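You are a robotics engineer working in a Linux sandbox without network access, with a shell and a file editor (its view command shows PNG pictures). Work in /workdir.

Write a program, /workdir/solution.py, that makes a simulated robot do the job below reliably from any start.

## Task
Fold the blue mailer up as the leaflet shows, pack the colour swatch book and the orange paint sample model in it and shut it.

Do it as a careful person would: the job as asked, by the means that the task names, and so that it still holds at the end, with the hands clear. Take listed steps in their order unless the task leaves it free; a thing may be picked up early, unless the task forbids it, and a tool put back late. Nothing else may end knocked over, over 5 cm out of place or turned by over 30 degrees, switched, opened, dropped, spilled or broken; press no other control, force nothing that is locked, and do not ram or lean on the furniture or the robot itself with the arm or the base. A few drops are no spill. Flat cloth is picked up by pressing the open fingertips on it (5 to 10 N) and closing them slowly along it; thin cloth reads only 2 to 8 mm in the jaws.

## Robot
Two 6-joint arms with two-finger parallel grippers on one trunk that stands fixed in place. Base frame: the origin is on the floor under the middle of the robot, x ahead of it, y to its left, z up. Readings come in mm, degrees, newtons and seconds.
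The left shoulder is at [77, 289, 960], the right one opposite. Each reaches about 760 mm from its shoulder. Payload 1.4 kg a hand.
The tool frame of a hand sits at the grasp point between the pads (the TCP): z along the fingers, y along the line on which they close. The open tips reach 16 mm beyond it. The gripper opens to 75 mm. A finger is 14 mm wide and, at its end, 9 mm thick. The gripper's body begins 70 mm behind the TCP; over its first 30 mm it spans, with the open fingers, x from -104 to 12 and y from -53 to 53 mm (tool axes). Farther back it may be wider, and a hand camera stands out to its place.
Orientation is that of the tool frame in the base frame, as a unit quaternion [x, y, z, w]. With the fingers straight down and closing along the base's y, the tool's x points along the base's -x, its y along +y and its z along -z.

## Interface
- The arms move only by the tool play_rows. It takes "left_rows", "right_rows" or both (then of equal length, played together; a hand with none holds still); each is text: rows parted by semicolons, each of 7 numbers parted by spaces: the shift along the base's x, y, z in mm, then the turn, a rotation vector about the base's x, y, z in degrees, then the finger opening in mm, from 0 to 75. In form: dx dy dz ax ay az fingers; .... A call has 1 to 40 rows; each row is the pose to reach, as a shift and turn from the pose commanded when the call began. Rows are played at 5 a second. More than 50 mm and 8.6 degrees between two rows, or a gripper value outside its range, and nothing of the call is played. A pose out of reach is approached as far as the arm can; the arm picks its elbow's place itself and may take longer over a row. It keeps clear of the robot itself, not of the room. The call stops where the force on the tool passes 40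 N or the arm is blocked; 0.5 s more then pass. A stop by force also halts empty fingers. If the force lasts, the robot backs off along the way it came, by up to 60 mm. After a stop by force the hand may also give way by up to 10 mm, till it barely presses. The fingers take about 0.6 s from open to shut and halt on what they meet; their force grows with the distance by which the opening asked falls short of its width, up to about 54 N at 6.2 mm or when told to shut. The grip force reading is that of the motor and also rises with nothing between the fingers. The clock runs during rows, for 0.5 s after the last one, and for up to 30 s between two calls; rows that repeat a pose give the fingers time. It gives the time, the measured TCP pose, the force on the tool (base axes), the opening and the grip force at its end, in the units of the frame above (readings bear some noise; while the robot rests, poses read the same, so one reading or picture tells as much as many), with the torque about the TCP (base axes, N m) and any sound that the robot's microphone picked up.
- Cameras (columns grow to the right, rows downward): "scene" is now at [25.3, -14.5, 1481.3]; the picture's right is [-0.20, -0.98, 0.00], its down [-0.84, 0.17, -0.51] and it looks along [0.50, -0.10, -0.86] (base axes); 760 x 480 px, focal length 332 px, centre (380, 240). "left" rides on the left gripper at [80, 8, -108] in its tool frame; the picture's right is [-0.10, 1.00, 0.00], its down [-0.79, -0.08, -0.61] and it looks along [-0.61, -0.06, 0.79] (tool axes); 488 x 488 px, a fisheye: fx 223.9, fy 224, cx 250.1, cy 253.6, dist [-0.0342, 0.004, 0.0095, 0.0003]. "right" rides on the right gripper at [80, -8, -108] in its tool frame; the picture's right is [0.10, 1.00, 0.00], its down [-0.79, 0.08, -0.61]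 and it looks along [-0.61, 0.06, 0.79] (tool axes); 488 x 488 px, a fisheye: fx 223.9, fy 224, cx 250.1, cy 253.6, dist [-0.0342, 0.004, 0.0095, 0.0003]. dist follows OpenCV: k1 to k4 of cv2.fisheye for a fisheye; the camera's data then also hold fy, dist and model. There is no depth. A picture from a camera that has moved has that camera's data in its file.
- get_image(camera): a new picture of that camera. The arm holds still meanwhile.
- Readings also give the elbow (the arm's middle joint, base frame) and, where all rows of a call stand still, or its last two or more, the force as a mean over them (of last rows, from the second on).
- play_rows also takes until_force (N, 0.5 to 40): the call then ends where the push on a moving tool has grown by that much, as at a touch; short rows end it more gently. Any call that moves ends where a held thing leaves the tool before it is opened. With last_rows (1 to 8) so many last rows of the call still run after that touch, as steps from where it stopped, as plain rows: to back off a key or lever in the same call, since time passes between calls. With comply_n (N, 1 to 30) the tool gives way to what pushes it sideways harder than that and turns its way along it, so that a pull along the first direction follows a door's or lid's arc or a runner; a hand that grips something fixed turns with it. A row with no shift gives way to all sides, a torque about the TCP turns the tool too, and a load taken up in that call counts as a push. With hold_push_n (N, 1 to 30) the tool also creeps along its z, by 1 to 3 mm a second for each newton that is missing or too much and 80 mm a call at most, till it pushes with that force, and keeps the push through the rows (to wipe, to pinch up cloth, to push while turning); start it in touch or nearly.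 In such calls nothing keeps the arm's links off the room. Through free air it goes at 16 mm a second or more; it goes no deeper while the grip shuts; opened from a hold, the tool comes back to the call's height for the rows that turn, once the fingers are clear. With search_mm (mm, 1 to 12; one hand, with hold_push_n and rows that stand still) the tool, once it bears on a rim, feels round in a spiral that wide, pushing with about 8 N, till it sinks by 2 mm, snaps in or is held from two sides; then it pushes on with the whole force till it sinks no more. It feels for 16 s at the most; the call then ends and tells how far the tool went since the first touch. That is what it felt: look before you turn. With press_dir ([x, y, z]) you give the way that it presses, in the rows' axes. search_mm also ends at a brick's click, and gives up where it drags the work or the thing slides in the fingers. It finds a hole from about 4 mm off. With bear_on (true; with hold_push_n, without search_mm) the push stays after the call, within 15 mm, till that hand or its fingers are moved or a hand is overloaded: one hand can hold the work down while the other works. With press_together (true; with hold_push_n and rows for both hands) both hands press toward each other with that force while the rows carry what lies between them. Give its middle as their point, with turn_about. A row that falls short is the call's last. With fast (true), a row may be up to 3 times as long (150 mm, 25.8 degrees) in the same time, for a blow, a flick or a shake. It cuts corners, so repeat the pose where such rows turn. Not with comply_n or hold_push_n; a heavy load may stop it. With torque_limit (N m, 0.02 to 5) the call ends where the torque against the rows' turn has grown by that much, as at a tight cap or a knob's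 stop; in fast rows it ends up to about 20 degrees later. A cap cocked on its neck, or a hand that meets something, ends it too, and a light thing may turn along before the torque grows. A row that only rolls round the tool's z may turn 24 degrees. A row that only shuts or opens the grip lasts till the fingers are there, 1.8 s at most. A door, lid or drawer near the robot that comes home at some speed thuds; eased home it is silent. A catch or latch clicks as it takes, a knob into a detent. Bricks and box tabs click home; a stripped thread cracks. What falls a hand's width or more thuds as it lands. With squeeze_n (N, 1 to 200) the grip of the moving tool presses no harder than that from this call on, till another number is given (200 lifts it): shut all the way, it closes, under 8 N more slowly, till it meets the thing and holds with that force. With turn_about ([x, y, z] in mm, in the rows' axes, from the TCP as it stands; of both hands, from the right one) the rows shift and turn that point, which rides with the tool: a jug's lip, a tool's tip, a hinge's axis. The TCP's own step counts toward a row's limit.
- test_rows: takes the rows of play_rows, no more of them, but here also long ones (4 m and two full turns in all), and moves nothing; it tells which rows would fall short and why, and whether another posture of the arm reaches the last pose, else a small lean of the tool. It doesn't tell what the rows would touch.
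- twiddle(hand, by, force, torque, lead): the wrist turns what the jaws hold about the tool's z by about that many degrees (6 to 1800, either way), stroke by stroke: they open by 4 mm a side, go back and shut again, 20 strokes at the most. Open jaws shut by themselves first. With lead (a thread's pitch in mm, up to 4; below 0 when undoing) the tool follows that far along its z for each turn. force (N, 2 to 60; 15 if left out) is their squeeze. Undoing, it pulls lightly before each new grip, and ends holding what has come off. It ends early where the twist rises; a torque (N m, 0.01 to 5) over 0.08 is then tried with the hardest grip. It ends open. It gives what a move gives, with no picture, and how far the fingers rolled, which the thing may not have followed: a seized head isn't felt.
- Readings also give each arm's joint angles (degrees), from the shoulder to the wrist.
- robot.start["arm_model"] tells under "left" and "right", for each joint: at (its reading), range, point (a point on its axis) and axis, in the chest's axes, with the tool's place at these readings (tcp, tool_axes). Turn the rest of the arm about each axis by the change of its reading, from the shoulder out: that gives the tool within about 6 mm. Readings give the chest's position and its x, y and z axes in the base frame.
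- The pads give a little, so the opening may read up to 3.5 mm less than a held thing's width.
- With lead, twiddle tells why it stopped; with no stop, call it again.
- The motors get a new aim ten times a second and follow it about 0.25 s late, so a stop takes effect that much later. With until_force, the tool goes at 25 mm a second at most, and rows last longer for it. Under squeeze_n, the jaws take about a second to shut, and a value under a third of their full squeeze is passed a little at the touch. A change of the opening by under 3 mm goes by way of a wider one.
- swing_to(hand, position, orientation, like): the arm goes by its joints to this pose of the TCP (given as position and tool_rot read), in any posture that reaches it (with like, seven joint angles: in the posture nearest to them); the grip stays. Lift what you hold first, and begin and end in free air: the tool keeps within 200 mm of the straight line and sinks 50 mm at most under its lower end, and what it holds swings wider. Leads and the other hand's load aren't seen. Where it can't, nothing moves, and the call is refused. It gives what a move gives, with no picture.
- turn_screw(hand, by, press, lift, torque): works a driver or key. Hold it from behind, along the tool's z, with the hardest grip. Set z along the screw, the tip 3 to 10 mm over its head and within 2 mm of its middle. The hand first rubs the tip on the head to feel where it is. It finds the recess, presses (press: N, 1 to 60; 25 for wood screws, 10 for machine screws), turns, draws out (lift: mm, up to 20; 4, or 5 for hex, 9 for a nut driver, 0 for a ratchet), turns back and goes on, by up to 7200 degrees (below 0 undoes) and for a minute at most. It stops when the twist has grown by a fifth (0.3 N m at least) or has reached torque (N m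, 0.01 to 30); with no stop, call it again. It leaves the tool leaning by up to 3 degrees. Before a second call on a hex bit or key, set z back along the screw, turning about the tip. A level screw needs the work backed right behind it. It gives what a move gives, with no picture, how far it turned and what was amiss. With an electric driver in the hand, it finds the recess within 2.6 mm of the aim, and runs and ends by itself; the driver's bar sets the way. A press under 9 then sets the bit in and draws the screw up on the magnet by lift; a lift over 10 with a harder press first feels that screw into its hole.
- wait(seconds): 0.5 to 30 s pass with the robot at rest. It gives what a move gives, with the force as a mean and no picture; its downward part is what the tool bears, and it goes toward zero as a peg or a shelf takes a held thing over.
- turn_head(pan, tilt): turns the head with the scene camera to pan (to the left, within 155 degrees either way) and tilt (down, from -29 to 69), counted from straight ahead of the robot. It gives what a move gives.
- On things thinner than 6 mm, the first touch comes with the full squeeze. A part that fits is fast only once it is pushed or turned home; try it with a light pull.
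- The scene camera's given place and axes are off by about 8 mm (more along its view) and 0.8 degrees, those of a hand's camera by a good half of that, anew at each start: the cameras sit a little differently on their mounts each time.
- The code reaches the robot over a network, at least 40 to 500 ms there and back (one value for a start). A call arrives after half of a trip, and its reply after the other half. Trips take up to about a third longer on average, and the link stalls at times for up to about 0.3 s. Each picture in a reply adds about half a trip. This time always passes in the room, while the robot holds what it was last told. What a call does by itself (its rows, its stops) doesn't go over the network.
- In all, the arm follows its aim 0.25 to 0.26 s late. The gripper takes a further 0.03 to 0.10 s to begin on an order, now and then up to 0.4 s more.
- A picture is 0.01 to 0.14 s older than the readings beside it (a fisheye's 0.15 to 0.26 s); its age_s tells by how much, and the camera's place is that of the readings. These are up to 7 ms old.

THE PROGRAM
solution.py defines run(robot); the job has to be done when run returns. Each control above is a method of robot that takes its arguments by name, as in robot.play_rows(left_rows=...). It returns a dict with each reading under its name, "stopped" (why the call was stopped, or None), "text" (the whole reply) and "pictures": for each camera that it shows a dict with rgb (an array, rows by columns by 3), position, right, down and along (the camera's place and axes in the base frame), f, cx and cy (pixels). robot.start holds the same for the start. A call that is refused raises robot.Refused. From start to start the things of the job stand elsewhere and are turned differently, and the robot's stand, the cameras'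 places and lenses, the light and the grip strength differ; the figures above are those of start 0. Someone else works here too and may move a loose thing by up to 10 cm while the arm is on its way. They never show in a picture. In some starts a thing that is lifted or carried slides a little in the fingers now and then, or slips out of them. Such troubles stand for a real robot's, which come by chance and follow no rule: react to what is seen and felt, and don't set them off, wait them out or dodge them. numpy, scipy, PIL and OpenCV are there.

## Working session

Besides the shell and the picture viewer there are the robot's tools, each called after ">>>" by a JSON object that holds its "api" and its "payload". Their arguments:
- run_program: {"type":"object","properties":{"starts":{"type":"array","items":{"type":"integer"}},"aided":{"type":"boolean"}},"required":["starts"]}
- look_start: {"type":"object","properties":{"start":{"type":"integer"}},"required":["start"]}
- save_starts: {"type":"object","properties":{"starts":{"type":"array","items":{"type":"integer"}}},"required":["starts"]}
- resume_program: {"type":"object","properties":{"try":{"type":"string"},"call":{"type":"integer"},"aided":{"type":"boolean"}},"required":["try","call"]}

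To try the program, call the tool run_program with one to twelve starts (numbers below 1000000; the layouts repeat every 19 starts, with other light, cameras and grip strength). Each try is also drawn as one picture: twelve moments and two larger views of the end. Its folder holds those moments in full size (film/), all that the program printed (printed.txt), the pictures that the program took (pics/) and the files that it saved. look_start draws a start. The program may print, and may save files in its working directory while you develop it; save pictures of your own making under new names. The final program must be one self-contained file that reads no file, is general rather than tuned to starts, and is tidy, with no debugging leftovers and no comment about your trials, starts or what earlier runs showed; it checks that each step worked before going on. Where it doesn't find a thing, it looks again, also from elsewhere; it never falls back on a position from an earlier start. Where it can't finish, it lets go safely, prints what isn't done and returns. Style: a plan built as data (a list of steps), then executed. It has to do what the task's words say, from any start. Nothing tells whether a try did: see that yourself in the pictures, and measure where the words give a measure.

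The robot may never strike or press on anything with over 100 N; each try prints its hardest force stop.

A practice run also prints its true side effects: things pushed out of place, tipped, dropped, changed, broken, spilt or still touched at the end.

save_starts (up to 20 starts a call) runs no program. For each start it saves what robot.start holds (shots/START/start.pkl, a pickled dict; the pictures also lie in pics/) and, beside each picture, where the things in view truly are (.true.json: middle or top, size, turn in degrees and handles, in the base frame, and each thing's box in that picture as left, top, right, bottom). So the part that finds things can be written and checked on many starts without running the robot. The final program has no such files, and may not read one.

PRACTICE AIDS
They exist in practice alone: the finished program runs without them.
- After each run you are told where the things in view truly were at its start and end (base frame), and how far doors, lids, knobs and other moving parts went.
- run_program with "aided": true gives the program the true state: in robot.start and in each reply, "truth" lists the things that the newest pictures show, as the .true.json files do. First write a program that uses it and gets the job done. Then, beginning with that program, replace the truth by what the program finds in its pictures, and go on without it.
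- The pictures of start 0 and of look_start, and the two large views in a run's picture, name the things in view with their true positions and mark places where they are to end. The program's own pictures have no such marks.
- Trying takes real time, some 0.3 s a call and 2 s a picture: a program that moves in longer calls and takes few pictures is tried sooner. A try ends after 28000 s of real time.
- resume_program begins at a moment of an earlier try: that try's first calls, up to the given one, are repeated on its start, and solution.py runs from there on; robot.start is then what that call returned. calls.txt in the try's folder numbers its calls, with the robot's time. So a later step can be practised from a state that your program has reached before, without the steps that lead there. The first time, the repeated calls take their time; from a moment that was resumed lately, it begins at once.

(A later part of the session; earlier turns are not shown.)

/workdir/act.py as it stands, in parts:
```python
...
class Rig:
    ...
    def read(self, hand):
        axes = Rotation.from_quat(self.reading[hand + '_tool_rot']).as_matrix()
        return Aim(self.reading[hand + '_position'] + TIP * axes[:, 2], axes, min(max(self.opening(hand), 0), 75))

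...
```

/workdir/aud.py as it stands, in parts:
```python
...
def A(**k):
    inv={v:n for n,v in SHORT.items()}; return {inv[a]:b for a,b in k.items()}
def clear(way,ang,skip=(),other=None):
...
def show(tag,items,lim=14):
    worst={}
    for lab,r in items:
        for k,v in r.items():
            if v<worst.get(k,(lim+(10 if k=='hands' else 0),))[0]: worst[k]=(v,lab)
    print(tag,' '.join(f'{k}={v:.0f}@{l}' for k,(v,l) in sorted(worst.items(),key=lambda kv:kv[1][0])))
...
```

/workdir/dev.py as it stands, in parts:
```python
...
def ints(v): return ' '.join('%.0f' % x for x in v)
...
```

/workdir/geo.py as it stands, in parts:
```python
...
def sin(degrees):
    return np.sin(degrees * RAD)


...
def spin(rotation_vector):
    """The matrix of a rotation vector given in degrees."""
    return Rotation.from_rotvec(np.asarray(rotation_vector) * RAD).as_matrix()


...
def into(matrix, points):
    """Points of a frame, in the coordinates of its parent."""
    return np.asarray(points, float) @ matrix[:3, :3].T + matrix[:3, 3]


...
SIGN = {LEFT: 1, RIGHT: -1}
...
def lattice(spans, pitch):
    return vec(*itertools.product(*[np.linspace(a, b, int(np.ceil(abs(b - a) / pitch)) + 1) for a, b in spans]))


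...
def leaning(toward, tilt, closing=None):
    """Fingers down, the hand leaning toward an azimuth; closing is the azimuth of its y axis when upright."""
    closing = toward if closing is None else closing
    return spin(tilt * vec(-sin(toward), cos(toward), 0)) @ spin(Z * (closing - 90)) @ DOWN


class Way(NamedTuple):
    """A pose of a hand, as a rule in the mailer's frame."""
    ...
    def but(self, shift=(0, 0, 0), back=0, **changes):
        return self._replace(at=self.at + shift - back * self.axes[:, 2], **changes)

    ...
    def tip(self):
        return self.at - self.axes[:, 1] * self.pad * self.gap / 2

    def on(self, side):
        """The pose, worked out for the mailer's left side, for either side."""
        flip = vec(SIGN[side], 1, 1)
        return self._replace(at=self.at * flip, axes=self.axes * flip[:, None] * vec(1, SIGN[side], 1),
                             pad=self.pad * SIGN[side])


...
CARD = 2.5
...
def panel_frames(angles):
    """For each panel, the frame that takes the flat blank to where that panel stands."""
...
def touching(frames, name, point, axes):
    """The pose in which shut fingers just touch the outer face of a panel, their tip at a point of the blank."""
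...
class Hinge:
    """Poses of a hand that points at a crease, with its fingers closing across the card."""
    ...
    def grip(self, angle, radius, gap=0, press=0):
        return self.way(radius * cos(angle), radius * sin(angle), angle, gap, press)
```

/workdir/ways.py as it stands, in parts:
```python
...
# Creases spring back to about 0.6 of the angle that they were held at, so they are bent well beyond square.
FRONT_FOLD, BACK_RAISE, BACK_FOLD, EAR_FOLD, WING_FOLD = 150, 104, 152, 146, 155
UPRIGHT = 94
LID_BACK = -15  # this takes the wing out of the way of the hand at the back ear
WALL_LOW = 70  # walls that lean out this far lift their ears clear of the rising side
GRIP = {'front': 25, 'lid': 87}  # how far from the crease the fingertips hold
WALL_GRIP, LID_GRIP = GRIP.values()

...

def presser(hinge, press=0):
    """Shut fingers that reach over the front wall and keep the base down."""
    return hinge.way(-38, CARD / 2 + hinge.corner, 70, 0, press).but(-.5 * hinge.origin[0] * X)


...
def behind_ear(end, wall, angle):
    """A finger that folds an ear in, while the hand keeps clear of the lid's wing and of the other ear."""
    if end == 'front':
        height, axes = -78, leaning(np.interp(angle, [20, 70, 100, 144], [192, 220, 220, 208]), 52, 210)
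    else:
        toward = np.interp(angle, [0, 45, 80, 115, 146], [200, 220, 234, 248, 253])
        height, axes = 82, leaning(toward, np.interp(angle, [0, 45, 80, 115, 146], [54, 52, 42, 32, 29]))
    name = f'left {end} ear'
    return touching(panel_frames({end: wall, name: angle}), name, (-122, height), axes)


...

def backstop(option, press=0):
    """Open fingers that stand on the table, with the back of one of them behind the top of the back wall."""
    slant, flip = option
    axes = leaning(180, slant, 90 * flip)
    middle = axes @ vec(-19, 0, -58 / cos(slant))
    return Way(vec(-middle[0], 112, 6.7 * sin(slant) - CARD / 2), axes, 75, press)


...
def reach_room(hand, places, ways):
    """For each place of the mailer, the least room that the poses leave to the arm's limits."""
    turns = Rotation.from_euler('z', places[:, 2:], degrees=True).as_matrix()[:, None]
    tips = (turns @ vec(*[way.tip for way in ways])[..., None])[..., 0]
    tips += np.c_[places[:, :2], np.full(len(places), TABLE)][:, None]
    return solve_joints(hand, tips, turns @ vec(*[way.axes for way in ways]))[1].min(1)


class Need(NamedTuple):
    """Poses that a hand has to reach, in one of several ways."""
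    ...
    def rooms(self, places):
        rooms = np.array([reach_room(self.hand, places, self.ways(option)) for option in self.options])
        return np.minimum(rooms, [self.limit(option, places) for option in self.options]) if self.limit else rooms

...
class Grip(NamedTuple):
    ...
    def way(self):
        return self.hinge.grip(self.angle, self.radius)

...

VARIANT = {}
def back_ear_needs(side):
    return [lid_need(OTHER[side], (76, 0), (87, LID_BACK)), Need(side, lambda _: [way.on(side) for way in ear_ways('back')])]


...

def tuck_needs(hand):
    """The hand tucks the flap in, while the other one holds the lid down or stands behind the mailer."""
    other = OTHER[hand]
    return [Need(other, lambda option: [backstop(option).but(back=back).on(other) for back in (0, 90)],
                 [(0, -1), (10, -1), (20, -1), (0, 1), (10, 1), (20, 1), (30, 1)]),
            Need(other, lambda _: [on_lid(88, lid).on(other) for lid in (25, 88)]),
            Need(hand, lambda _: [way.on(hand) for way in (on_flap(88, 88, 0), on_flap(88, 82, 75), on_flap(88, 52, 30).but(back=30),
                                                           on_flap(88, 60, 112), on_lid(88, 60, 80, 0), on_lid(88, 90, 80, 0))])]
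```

```bash
cd /workdir; for s in 19 26 27 29 31 61; do set -f; ./lg 036 $s 'LEFT SIDE' | grep -E "^#|ear|raise|right side|TROUB" | head -9 | cut -c1-130; done
```

```text
# 036_start19
213 ear held r[81 23 23] F[11 -4 2] op0 err[-11 0 y-1] z18 t20 | F=91 lid=6 lw=4 rfe=-16 rbe=93 ro=4
219 == right back ear z2 t1 | B=84 lw=0 rfe=-8 rbe=59 ro=1
233 ear held r[59 26 31] F[2 -2 1] op0 z10 t10 | lid=1 rbe=144
239 == right back ear z2 t1 | lid=8 rbe=85
TROUBLE right front ear the left hand missed the front panel ['fold_ear:294', 'hold_side:277']
253 == right front ear | 
TROUBLE right front ear the left hand missed the front panel ['fold_ear:294', 'hold_side:277']
262 == right front ear | 
# 036_start26
239 ear held r[57 29 43] F[2 -1 0] op0 err[-5 -6 y1] z18 t20 | rbe=149 ro=4
245 == right back ear z2 t1 | rbe=88 ro=1
269 ear held r[56 -19 40] F[1 0 1] op0 | rfe=141
274 == right front ear | rfe=80 rbe=70
293 == right raise z1 t1 | 
311 == right raise z2 t1 | 
FAILED Trouble('gave up right raise') ['whole:28']
marks front:6 back:66 set back:98 lback ear:109 lfront ear:132 lraise:160 lside:179 rback ear:216 rfront ear:246 rraise:275
# 036_start27
TROUBLE right back ear stopped in row 5 (left hand): the force on the tool passed i ['fold_ear:291', 'settle:93']
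203 == right back ear | 
221 ear held r[77 29 21] F[9 0 0] op0 err[-12 -12 y-1] z16 t17 | B=84 lid=6 rfe=24 rbe=89 ro=4
227 == right back ear z2 t1 | rfe=11 rbe=51 ro=0
243 ear held r[60 -24 33] F[1 0 1] op0 | rfe=141
248 == right front ear | rfe=83
267 == right raise z1 t1 | rt=34
287 == right raise | rt=35
# 036_start29
229 ear held r[80 15 19] F[12 -5 3] op0 err[-13 2 y-2] z15 t16 | F=91 B=88 lid=5 rfe=-23 rbe=95 ro=3
235 == right back ear z2 t1 | B=83 rfe=-11 rbe=66 ro=0
247 ear held r[58 30 34] F[2 -2 0] op0 z9 t10 | lid=1 rbe=151
253 == right back ear | lid=7 rbe=89
269 ear held r[60 -20 28] F[1 0 0] op0 | rfe=144
274 == right front ear | rfe=85
293 == right raise z2 t2 | rfe=87 ro=46 rt=1 ri=1
321 SOUND heard: click
# 036_start31
233 ear held r[58 29 39] F[2 -2 0] op0 z16 t17 | rbe=149 ro=3
239 == right back ear | rbe=88
262 ear held r[59 -19 36] F[1 0 1] op0 | F=89 rfe=138 ro=0
267 == right front ear | rfe=81 rbe=82
286 == right raise z1 t1 | 
304 == right raise z1 t1 | 
FAILED Trouble('gave up right raise') ['whole:28']
marks front:6 back:59 set back:91 lback ear:102 lfront ear:125 lraise:154 lside:173 rback ear:209 rfront ear:240 rraise:268
# 036_start61
216 ear held r[57 25 27] F[2 -1 0] op0 z8 t8 | B=83 rfe=-4 rbe=149
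222 == right back ear | lid=6 rbe=88
244 ear held r[58 -21 31] F[1 0 0] op0 | rfe=141
249 == right front ear | rfe=83
268 == right raise | rfe=83 ro=43 rt=1 ri=1
293 SOUND heard: click
298 == right side | 
marks front:6 back:48 set back:78 lback ear:89 lfront ear:112 lraise:141 lside:160 rback ear:193 rfront ear:223 rraise:250 rside:2
```

```bash
cd /workdir; cat > o9.py <<'E'
from aud import *
BOX=dict(F=89,B=88,lfe=89,lbe=89,lo=90,lt=85,li=95,rfe=89,rbe=89,ro=90,rt=85,ri=95,lw=90,rw=90)
P=lattice([(320,540),(-40,300),(-170,-30)],12)
def rng(r): Q=P[r>8]; return (round(r.max()),len(Q),P[r.argmax()],Q.min(0) if len(Q) else 0,Q.max(0) if len(Q) else 0)
for h in (RIGHT,LEFT):
 for along,slant in ((25,20),(25,32),(25,45),(25,58)):
  for flip in (-SIGN[h],SIGN[h]):
    hg=Hinge('flap',-along*SIGN[h],-slant*SIGN[h],flip,{'back':88,'lid':0})
    for top in (70,80):
        r=reach_room(h,P,[hg.grip(a,28) for a in (0,40,top)]+[hg.grip(50,28).but(back=50),hg.grip(0,28).but(back=55)])
        if r.max()>8:
            print(h,along,slant,flip,top,*rng(r))
            if h==RIGHT and top==80: show('     ',[(a,clear(hg.grip(a,28,3),A(**BOX,fl=a),('tip-fl','finger-fl'))) for a in (0,60,top)],22)
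E
python3 o9.py
```

```text
right 25 20 1 70 23 523 [ 366.3  -40.  -123.3] [ 320.   -40.  -146.7] [505.3 147.6 -88.3]
right 25 20 1 80 20 284 [ 401.1  -40.  -123.3] [ 354.7  -40.  -146.7] [ 505.3  124.1 -100. ]
      
right 25 20 -1 70 11 17 [320.   -4.8 -76.7] [320.  -40.  -88.3] [389.5  30.3 -76.7]
right 25 32 1 70 36 1442 [ 424.2  -28.3 -123.3] [ 320.   -40.  -158.3] [540.  229.7 -76.7]
right 25 32 1 80 29 934 [ 493.7  -40.  -135. ] [ 331.6  -40.  -158.3] [540.  194.5 -76.7]
      root-fl=20@80
right 25 32 -1 70 16 84 [331.6  -4.8 -76.7] [320.  -40.  -88.3] [447.4  65.5 -76.7]
right 25 32 -1 80 11 33 [366.3  42.1 -76.7] [343.2 -40.  -88.3] [447.4  65.5 -76.7]
      finger-rw=14@80 root-fl=17@80 root-rw=20@80
right 25 45 1 70 44 2503 [ 493.7  -28.3 -135. ] [ 320.  -40. -170.] [540.  300.  -76.7]
right 25 45 1 80 36 1555 [ 505.3   30.3 -135. ] [ 320.  -40. -170.] [540.  264.8 -76.7]
      root-fl=15@80 finger-rw=21@80
right 25 45 -1 70 20 149 [320.  -16.6 -76.7] [320.  -40.  -88.3] [470.5 147.6 -65. ]
right 25 45 -1 80 15 104 [389.5  42.1 -76.7] [320.  -40.  -88.3] [470.5 147.6 -65. ]
      finger-rw=8@80 root-fl=13@80 root-rw=15@80
right 25 58 1 70 44 3516 [ 540.    30.3 -146.7] [ 320.  -40. -170.] [540. 300. -65.]
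right 25 58 1 80 38 2175 [ 540.    77.2 -146.7] [ 320.  -40. -170.] [540. 300. -65.]
      root-fl=12@80 finger-rw=12@80 root-rw=13@80
right 25 58 -1 70 24 161 [320.  -16.6 -76.7] [320.  -40.  -88.3] [493.7 147.6 -65. ]
right 25 58 -1 80 19 140 [320.  89. -65.] [320.  -40.  -88.3] [493.7 147.6 -65. ]
      finger-rw=2@80 root-rw=12@80 root-fl=12@80 finger-lid=20@80
left 25 20 -1 70 24 1683 [412.6 229.7 -30. ] [320.  -40.  -88.3] [528.4 300.  -30. ]
left 25 20 -1 80 22 1191 [412.6 276.6 -30. ] [354.7 -40.  -88.3] [528.4 300.  -30. ]
left 25 20 1 70 11 97 [ 331.6   18.6 -100. ] [ 320.    -4.8 -100. ] [482.1 300.  -53.3]
left 25 20 1 80 8 1 [482.1 206.2 -65. ] [482.1 206.2 -65. ] [482.1 206.2 -65. ]
left 25 32 -1 70 38 2267 [458.9 135.9 -41.7] [ 320.  -40. -100.] [540. 300. -30.]
left 25 32 -1 80 33 1578 [528.4 206.2 -30. ] [ 343.2  -40.  -100. ] [540. 300. -30.]
left 25 32 1 70 16 370 [ 343.2   18.6 -100. ] [ 320.   -40.  -111.7] [540.  300.  -53.3]
left 25 32 1 80 11 77 [447.4  42.1 -88.3] [ 320.   -40.  -111.7] [540.  300.  -53.3]
left 25 45 -1 70 44 2266 [540.  135.9 -30. ] [ 320.   -40.  -111.7] [540. 300. -30.]
left 25 45 -1 80 37 1246 [516.8 -16.6 -41.7] [ 366.3  -40.  -100. ] [540. 300. -30.]
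left 25 45 1 70 21 613 [447.4 241.4 -65. ] [ 320.   -40.  -111.7] [540.  300.  -53.3]
left 25 45 1 80 15 258 [458.9  53.8 -88.3] [ 320.   -40.  -111.7] [540.  300.  -53.3]
left 25 58 -1 70 43 2193 [540.   -4.8 -30. ] [ 320.   -40.  -111.7] [540. 300. -30.]
left 25 58 -1 80 36 726 [540. -40. -30.] [ 343.2  -40.  -111.7] [540. 300. -30.]
left 25 58 1 70 24 648 [412.6 159.3 -76.7] [ 320.   -40.  -111.7] [540.  300.  -53.3]
left 25 58 1 80 18 381 [493.7 159.3 -76.7] [ 320.   -40.  -111.7] [540.  300.  -53.3]
```

```bash
cd /workdir; cat > o10.py <<'E'
from aud import *
def be(angle,T,K,h=82,r=122):
    a=[0,45,80,115,146]
    return lambda wall: touching(panel_frames({'back':wall,'left back ear':angle}),'left back ear',(-r,h),leaning(np.interp(angle,a,T),np.interp(angle,a,K)))
for lid in (-15,0):
  for T,K,h in (([200,220,234,248,253],[54,52,42,32,29],82),([200,224,240,254,260],[54,54,46,38,34],82),([200,226,244,258,264],[54,56,48,42,38],86)):
    show(f'lid{lid} {T[-1]} {K[-1]}',[(a,clear(be(a,T,K,h)(87),A(F=88,B=87,lid=lid,lbe=a,lfe=-8,ro=90,rt=85,ri=95),('tip-lbe','finger-lbe'))) for a in range(0,147,12)],20)
E
python3 o10.py; for s in 19 24 25 29 37 61; do set -f; ./lg 035 $s 'LEFT SIDE' | grep -E "^#|ear held|back ear" | head -3 | cut -c1-130; done
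```

```text
lid-15 253 29 
lid-15 260 34 body-F=15@144 body-lfe=15@144 root-lfe=18@108 root-F=18@108
lid-15 264 38 body-lfe=15@144 root-F=15@108 root-lfe=16@108 body-F=16@144 finger-F=18@108 finger-lfe=18@108
lid0 253 29 body-lw=6@144
lid0 260 34 body-F=15@144 body-lfe=15@144 root-lfe=18@108 root-F=18@108
lid0 264 38 body-lfe=15@144 root-F=15@108 root-lfe=16@108 body-F=16@144 finger-F=18@108 finger-lfe=18@108
# 035_start19
214 ear held r[56 29 33] F[1 -1 0] op0 err[-3 3 y1] | rbe=46 rw=16
219 == right back ear | rbe=35 rw=12
# 035_start24
marks front:6 back:47 set back:77 lback ear:88 lfront ear:116 lraise:139 lside:158
# 035_start25
marks front:6 back:47 set back:78 lback ear:89 lfront ear:117 lraise:138 lside:157
# 035_start29
214 ear held r[45 24 41] F[1 -4 1] op0 err[-4 1 y1] | lid=-14 rbe=53 rw=103
219 == right back ear | rbe=40 rw=48
# 035_start37
233 ear held r[44 24 40] F[1 -4 2] op0 err[-3 2 y2] | F=88 B=81 lid=-15 rbe=55 rw=105
238 == right back ear | rbe=41 rw=49
# 035_start61
marks front:6 back:47 set back:77 lback ear:88 lfront ear:116 lraise:137 lside:156
```

```bash
cd /workdir; mkdir -p old/036; cp geo.py eye.py act.py ways.py job.py dev.py solution.py old/036/; python3 - <<'E'
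import re
s=open('ways.py').read()
s=s.replace("""FRONT_FOLD, BACK_RAISE, BACK_FOLD, EAR_FOLD, WING_FOLD = 150, 104, 152, 146, 155
""","""FRONT_FOLD, BACK_RAISE, BACK_FOLD, EAR_FOLD, WING_FOLD = 150, 104, 152, 146, 150
FLAP_RAISE, FLAP_FOLD, FLAP_TUCKED, LID_TUCKED = 88, 126, 115, 66
""")
s=s.replace("""LID_BACK = -15  #""","""LID_BACK = -12  #""")
s=s.replace("""GRIP = {'front': 25, 'lid': 87}  # how far from the crease the fingertips hold
WALL_GRIP, LID_GRIP = GRIP.values()""","""GRIP = {'front': 25, 'lid': 87, 'flap': 28}  # how far from the crease the fingertips hold
WALL_GRIP, LID_GRIP, FLAP_GRIP = GRIP.values()""")
s=s.replace("[200, 220, 234, 248, 253]","[200, 222, 238, 252, 257]").replace("[54, 52, 42, 32, 29]","[54, 53, 44, 35, 32]")
s=s.replace('''def presser(hinge, press=0):''','''def flap_hinges(hand):
    return [Hinge('flap', -25 * SIGN[hand], -slant * SIGN[hand], -SIGN[hand], {'back': 88}) for slant in (32, 45)]


def presser(hinge, press=0):''')
s=s.replace('''def backstop(option, press=0):''','''def over_lid(option, tilt, at, gap, front, press=0):
    """Fingers that close from the front to the back; at is the tip of the front (1) or the rear one (-1)."""
    slant, flip = option
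    turn = spin(tilt * X)
    return Way(at + turn @ Z * 6.7 * sin(slant), turn @ leaning(180, slant, 90 * flip), gap, press, -front * flip)


def astride(option, back, lid, flap, spare=0):
    """One fingertip on the flap and one on the lid: the gap between them sets the angle of the flap."""
    frames, tilt = panel_frames({'back': back, 'lid': lid, 'flap': flap}), np.clip(back + lid - 126, -8, 26)
    front, normal = into(frames['flap'], (0, 250, -CARD / 2)), frames['lid'][:3, 2]
    gap = (into(frames['lid'], (0, 212, -CARD / 2)) - front) @ normal / (spin(tilt * X) @ Y @ normal)
    return over_lid(option, tilt, front, min(gap + spare, 75), 1)


def shutting(option, lid, press=0):
    """The rear fingertip on the lid, the front one clear of the front wall."""
    return over_lid(option, 10, into(panel_frames({'back': 90, 'lid': lid})['lid'], (0, 176, -CARD / 2)), 75, -1, press)


def backstop(option, press=0):''')
s=s.replace('''def tuck_needs(hand):''','''def flap_need(hand):
    return Need(hand, lambda hinge: [hinge.grip(angle, FLAP_GRIP) for angle in (0, 45, FLAP_RAISE)] +
                [hinge.grip(55, FLAP_GRIP).but(back=55)], flap_hinges(hand))


def tuck_need(hand):
    def ways(option):
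        poses = [astride(option, 88, *pair) for pair in ((0, 45), (0, FLAP_FOLD), (30, FLAP_TUCKED), (LID_TUCKED, FLAP_TUCKED))]
        return [way.on(hand) for way in (*poses, poses[0].but(35 * Z), shutting(option, 90))]

    return Need(hand, ways, [(slant, flip) for slant in (0, 15, 30) for flip in (1, -1)], lambda option, places: 0 * places[:, 0] + 22 - option[0] / 5)


def tuck_needs(hand):''')
s=s.replace("VARIANT = {}\ndef back_ear_needs","VARIANT = {}\n\n\ndef back_ear_needs")
open('ways.py','w').write(s)
E
cat > o11.py <<'E'
from aud import *
BOX=dict(F=89,B=88,lfe=89,lbe=89,lo=90,lt=85,li=95,rfe=89,rbe=89,ro=90,rt=85,ri=95,lw=90,rw=90)
P=lattice([(320,540),(-40,300),(-170,-30)],12)
def rng(r): Q=P[r>10]; return (round(r.max()),len(Q),P[r.argmax()],Q.min(0) if len(Q) else 0,Q.max(0) if len(Q) else 0)
for h in HANDS:
    f=flap_need(h).rooms(P).max(0); print('flap',h,*rng(f))
    for g in HANDS:
        t=tuck_need(g).rooms(P); print('  tuck',g,*rng(np.minimum(f,t.max(0))),[(t[k]>10).sum() for k in range(6)])
for opt in ((0,1),(30,1),(30,-1)):
    for L,th,sp in ((0,48,14),(0,90,14),(0,126,0),(30,115,0),(56,115,0),(66,115,0)):
        w=astride(opt,88,L,th,sp); show(f'{opt} {L} {th} [{ints(w.at)}] tip[{ints(w.tip)}] gap{w.gap:.0f}',[(0,clear(w,A(**BOX,lid=L,fl=th)))],6)
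    w=shutting(opt,90); show(f'shut [{ints(w.tip)}]',[(0,clear(w,A(**BOX,lid=90,fl=90)))],12)
E
python3 o11.py
```

```text
flap left 28 515 [540.  -40.  -41.7] [412.6 -40.  -65. ] [540.  253.1 -30. ]
  tuck left 16 289 [447.4  30.3 -41.7] [412.6 -40.  -53.3] [540.  253.1 -30. ] [np.int64(0), np.int64(0), np.int64(683), np.int64(2), np.int64(1710), np.int64(161)]
  tuck right 4 0 [424.2 -40.  -88.3] 0 0 [np.int64(0), np.int64(0), np.int64(199), np.int64(0), np.int64(764), np.int64(6)]
flap right 30 703 [ 505.3   89.  -135. ] [ 412.6  -40.  -158.3] [ 540.   229.7 -100. ]
  tuck left 8 0 [401.1 135.9 -88.3] 0 0 [np.int64(0), np.int64(0), np.int64(683), np.int64(2), np.int64(1710), np.int64(161)]
  tuck right 16 137 [ 447.4  -16.6 -135. ] [ 412.6  -40.  -158.3] [ 528.4  100.7 -123.3] [np.int64(0), np.int64(0), np.int64(199), np.int64(0), np.int64(764), np.int64(6)]
(0, 1) 0 48 [0 31 188] tip[0 52 185] gap43 tip-fl=0@0
(0, 1) 0 90 [0 19 163] tip[0 46 159] gap53 tip-fl=1@0
(0, 1) 0 126 [0 25 140] tip[0 41 138] gap33 tip-fl=1@0 tip-lid=1@0 finger-lid=3@0 finger-fl=4@0
(0, 1) 30 115 [0 -17 119] tip[0 5 116] gap45 tip-lid=1@0 tip-fl=1@0
(0, 1) 56 115 [0 -35 82] tip[0 -14 89] gap45 tip-lid=1@0 tip-fl=1@0
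(0, 1) 66 115 [0 -38 67] tip[0 -17 77] gap46 tip-lid=1@0 tip-fl=1@0
shut [0 -49 56] tip-lid=0@0 finger-lid=11@0
(30, 1) 0 48 [0 31 191] tip[0 52 188] gap43 tip-fl=0@0
(30, 1) 0 90 [0 20 166] tip[0 46 163] gap53 tip-fl=1@0
(30, 1) 0 126 [0 25 144] tip[0 42 141] gap33 tip-fl=1@0 tip-lid=1@0 finger-lid=2@0 finger-fl=4@0
(30, 1) 30 115 [0 -17 123] tip[0 6 119] gap45 tip-lid=1@0 tip-fl=1@0
(30, 1) 56 115 [0 -36 86] tip[0 -15 92] gap45 tip-lid=1@0 tip-fl=1@0
(30, 1) 66 115 [0 -39 70] tip[0 -19 80] gap46 tip-lid=1@0 tip-fl=1@0 finger-fl=6@0
shut [-0 -50 59] tip-lid=1@0 finger-lid=9@0
(30, -1) 0 48 [0 31 191] tip[-0 52 188] gap43 tip-fl=0@0 finger-fl=4@0
(30, -1) 0 90 [0 20 166] tip[-0 46 163] gap53 tip-fl=1@0
(30, -1) 0 126 [0 25 144] tip[-0 42 141] gap33 tip-lid=1@0 tip-fl=1@0 finger-lid=2@0 finger-fl=4@0
(30, -1) 30 115 [0 -17 123] tip[-0 6 119] gap45 tip-lid=1@0 tip-fl=1@0 finger-fl=4@0 finger-lid=5@0
(30, -1) 56 115 [0 -36 86] tip[-0 -15 92] gap45 tip-lid=1@0 tip-fl=1@0 finger-fl=4@0 finger-lid=5@0
(30, -1) 66 115 [0 -39 70] tip[-0 -19 80] gap46 tip-fl=1@0 tip-lid=1@0 finger-fl=4@0 finger-lid=5@0
shut [0 -50 59] tip-lid=0@0 finger-lid=5@0
```

```bash
cd /workdir; sed -i 's/FLAP_RAISE, FLAP_FOLD, FLAP_TUCKED, LID_TUCKED = 88,/FLAP_RAISE, FLAP_FOLD, FLAP_TUCKED, LID_TUCKED = 83,/; s/for slant in (0, 15, 30) for flip in (1, -1)\], lambda option, places: 0 \* places\[:, 0\] + 22 - option\[0\] \/ 5)/for slant in (20, 30, 40) for flip in (1, -1)])/' ways.py; python3 o11.py | head -6
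```

```text
flap left 34 1136 [516.8 -40.  -41.7] [377.9 -40.  -88.3] [540. 300. -30.]
  tuck left 30 964 [505.3  89.  -41.7] [377.9 -40.  -76.7] [540. 300. -30.] [np.int64(1048), np.int64(30), np.int64(1710), np.int64(161), np.int64(2123), np.int64(311)]
  tuck right 10 1 [401.1 -40.  -88.3] [401.1 -40.  -88.3] [401.1 -40.  -88.3] [np.int64(337), np.int64(0), np.int64(764), np.int64(6), np.int64(1382), np.int64(32)]
flap right 34 1129 [ 505.3   53.8 -135. ] [ 354.7  -40.  -158.3] [540.  241.4 -76.7]
  tuck left 14 21 [401.1 112.4 -88.3] [354.7  30.3 -88.3] [424.2 159.3 -76.7] [np.int64(1048), np.int64(30), np.int64(1710), np.int64(161), np.int64(2123), np.int64(311)]
  tuck right 29 607 [ 505.3  -40.  -146.7] [ 389.5  -40.  -158.3] [ 540.   182.8 -100. ] [np.int64(337), np.int64(0), np.int64(764), np.int64(6), np.int64(1382), np.int64(32)]
```

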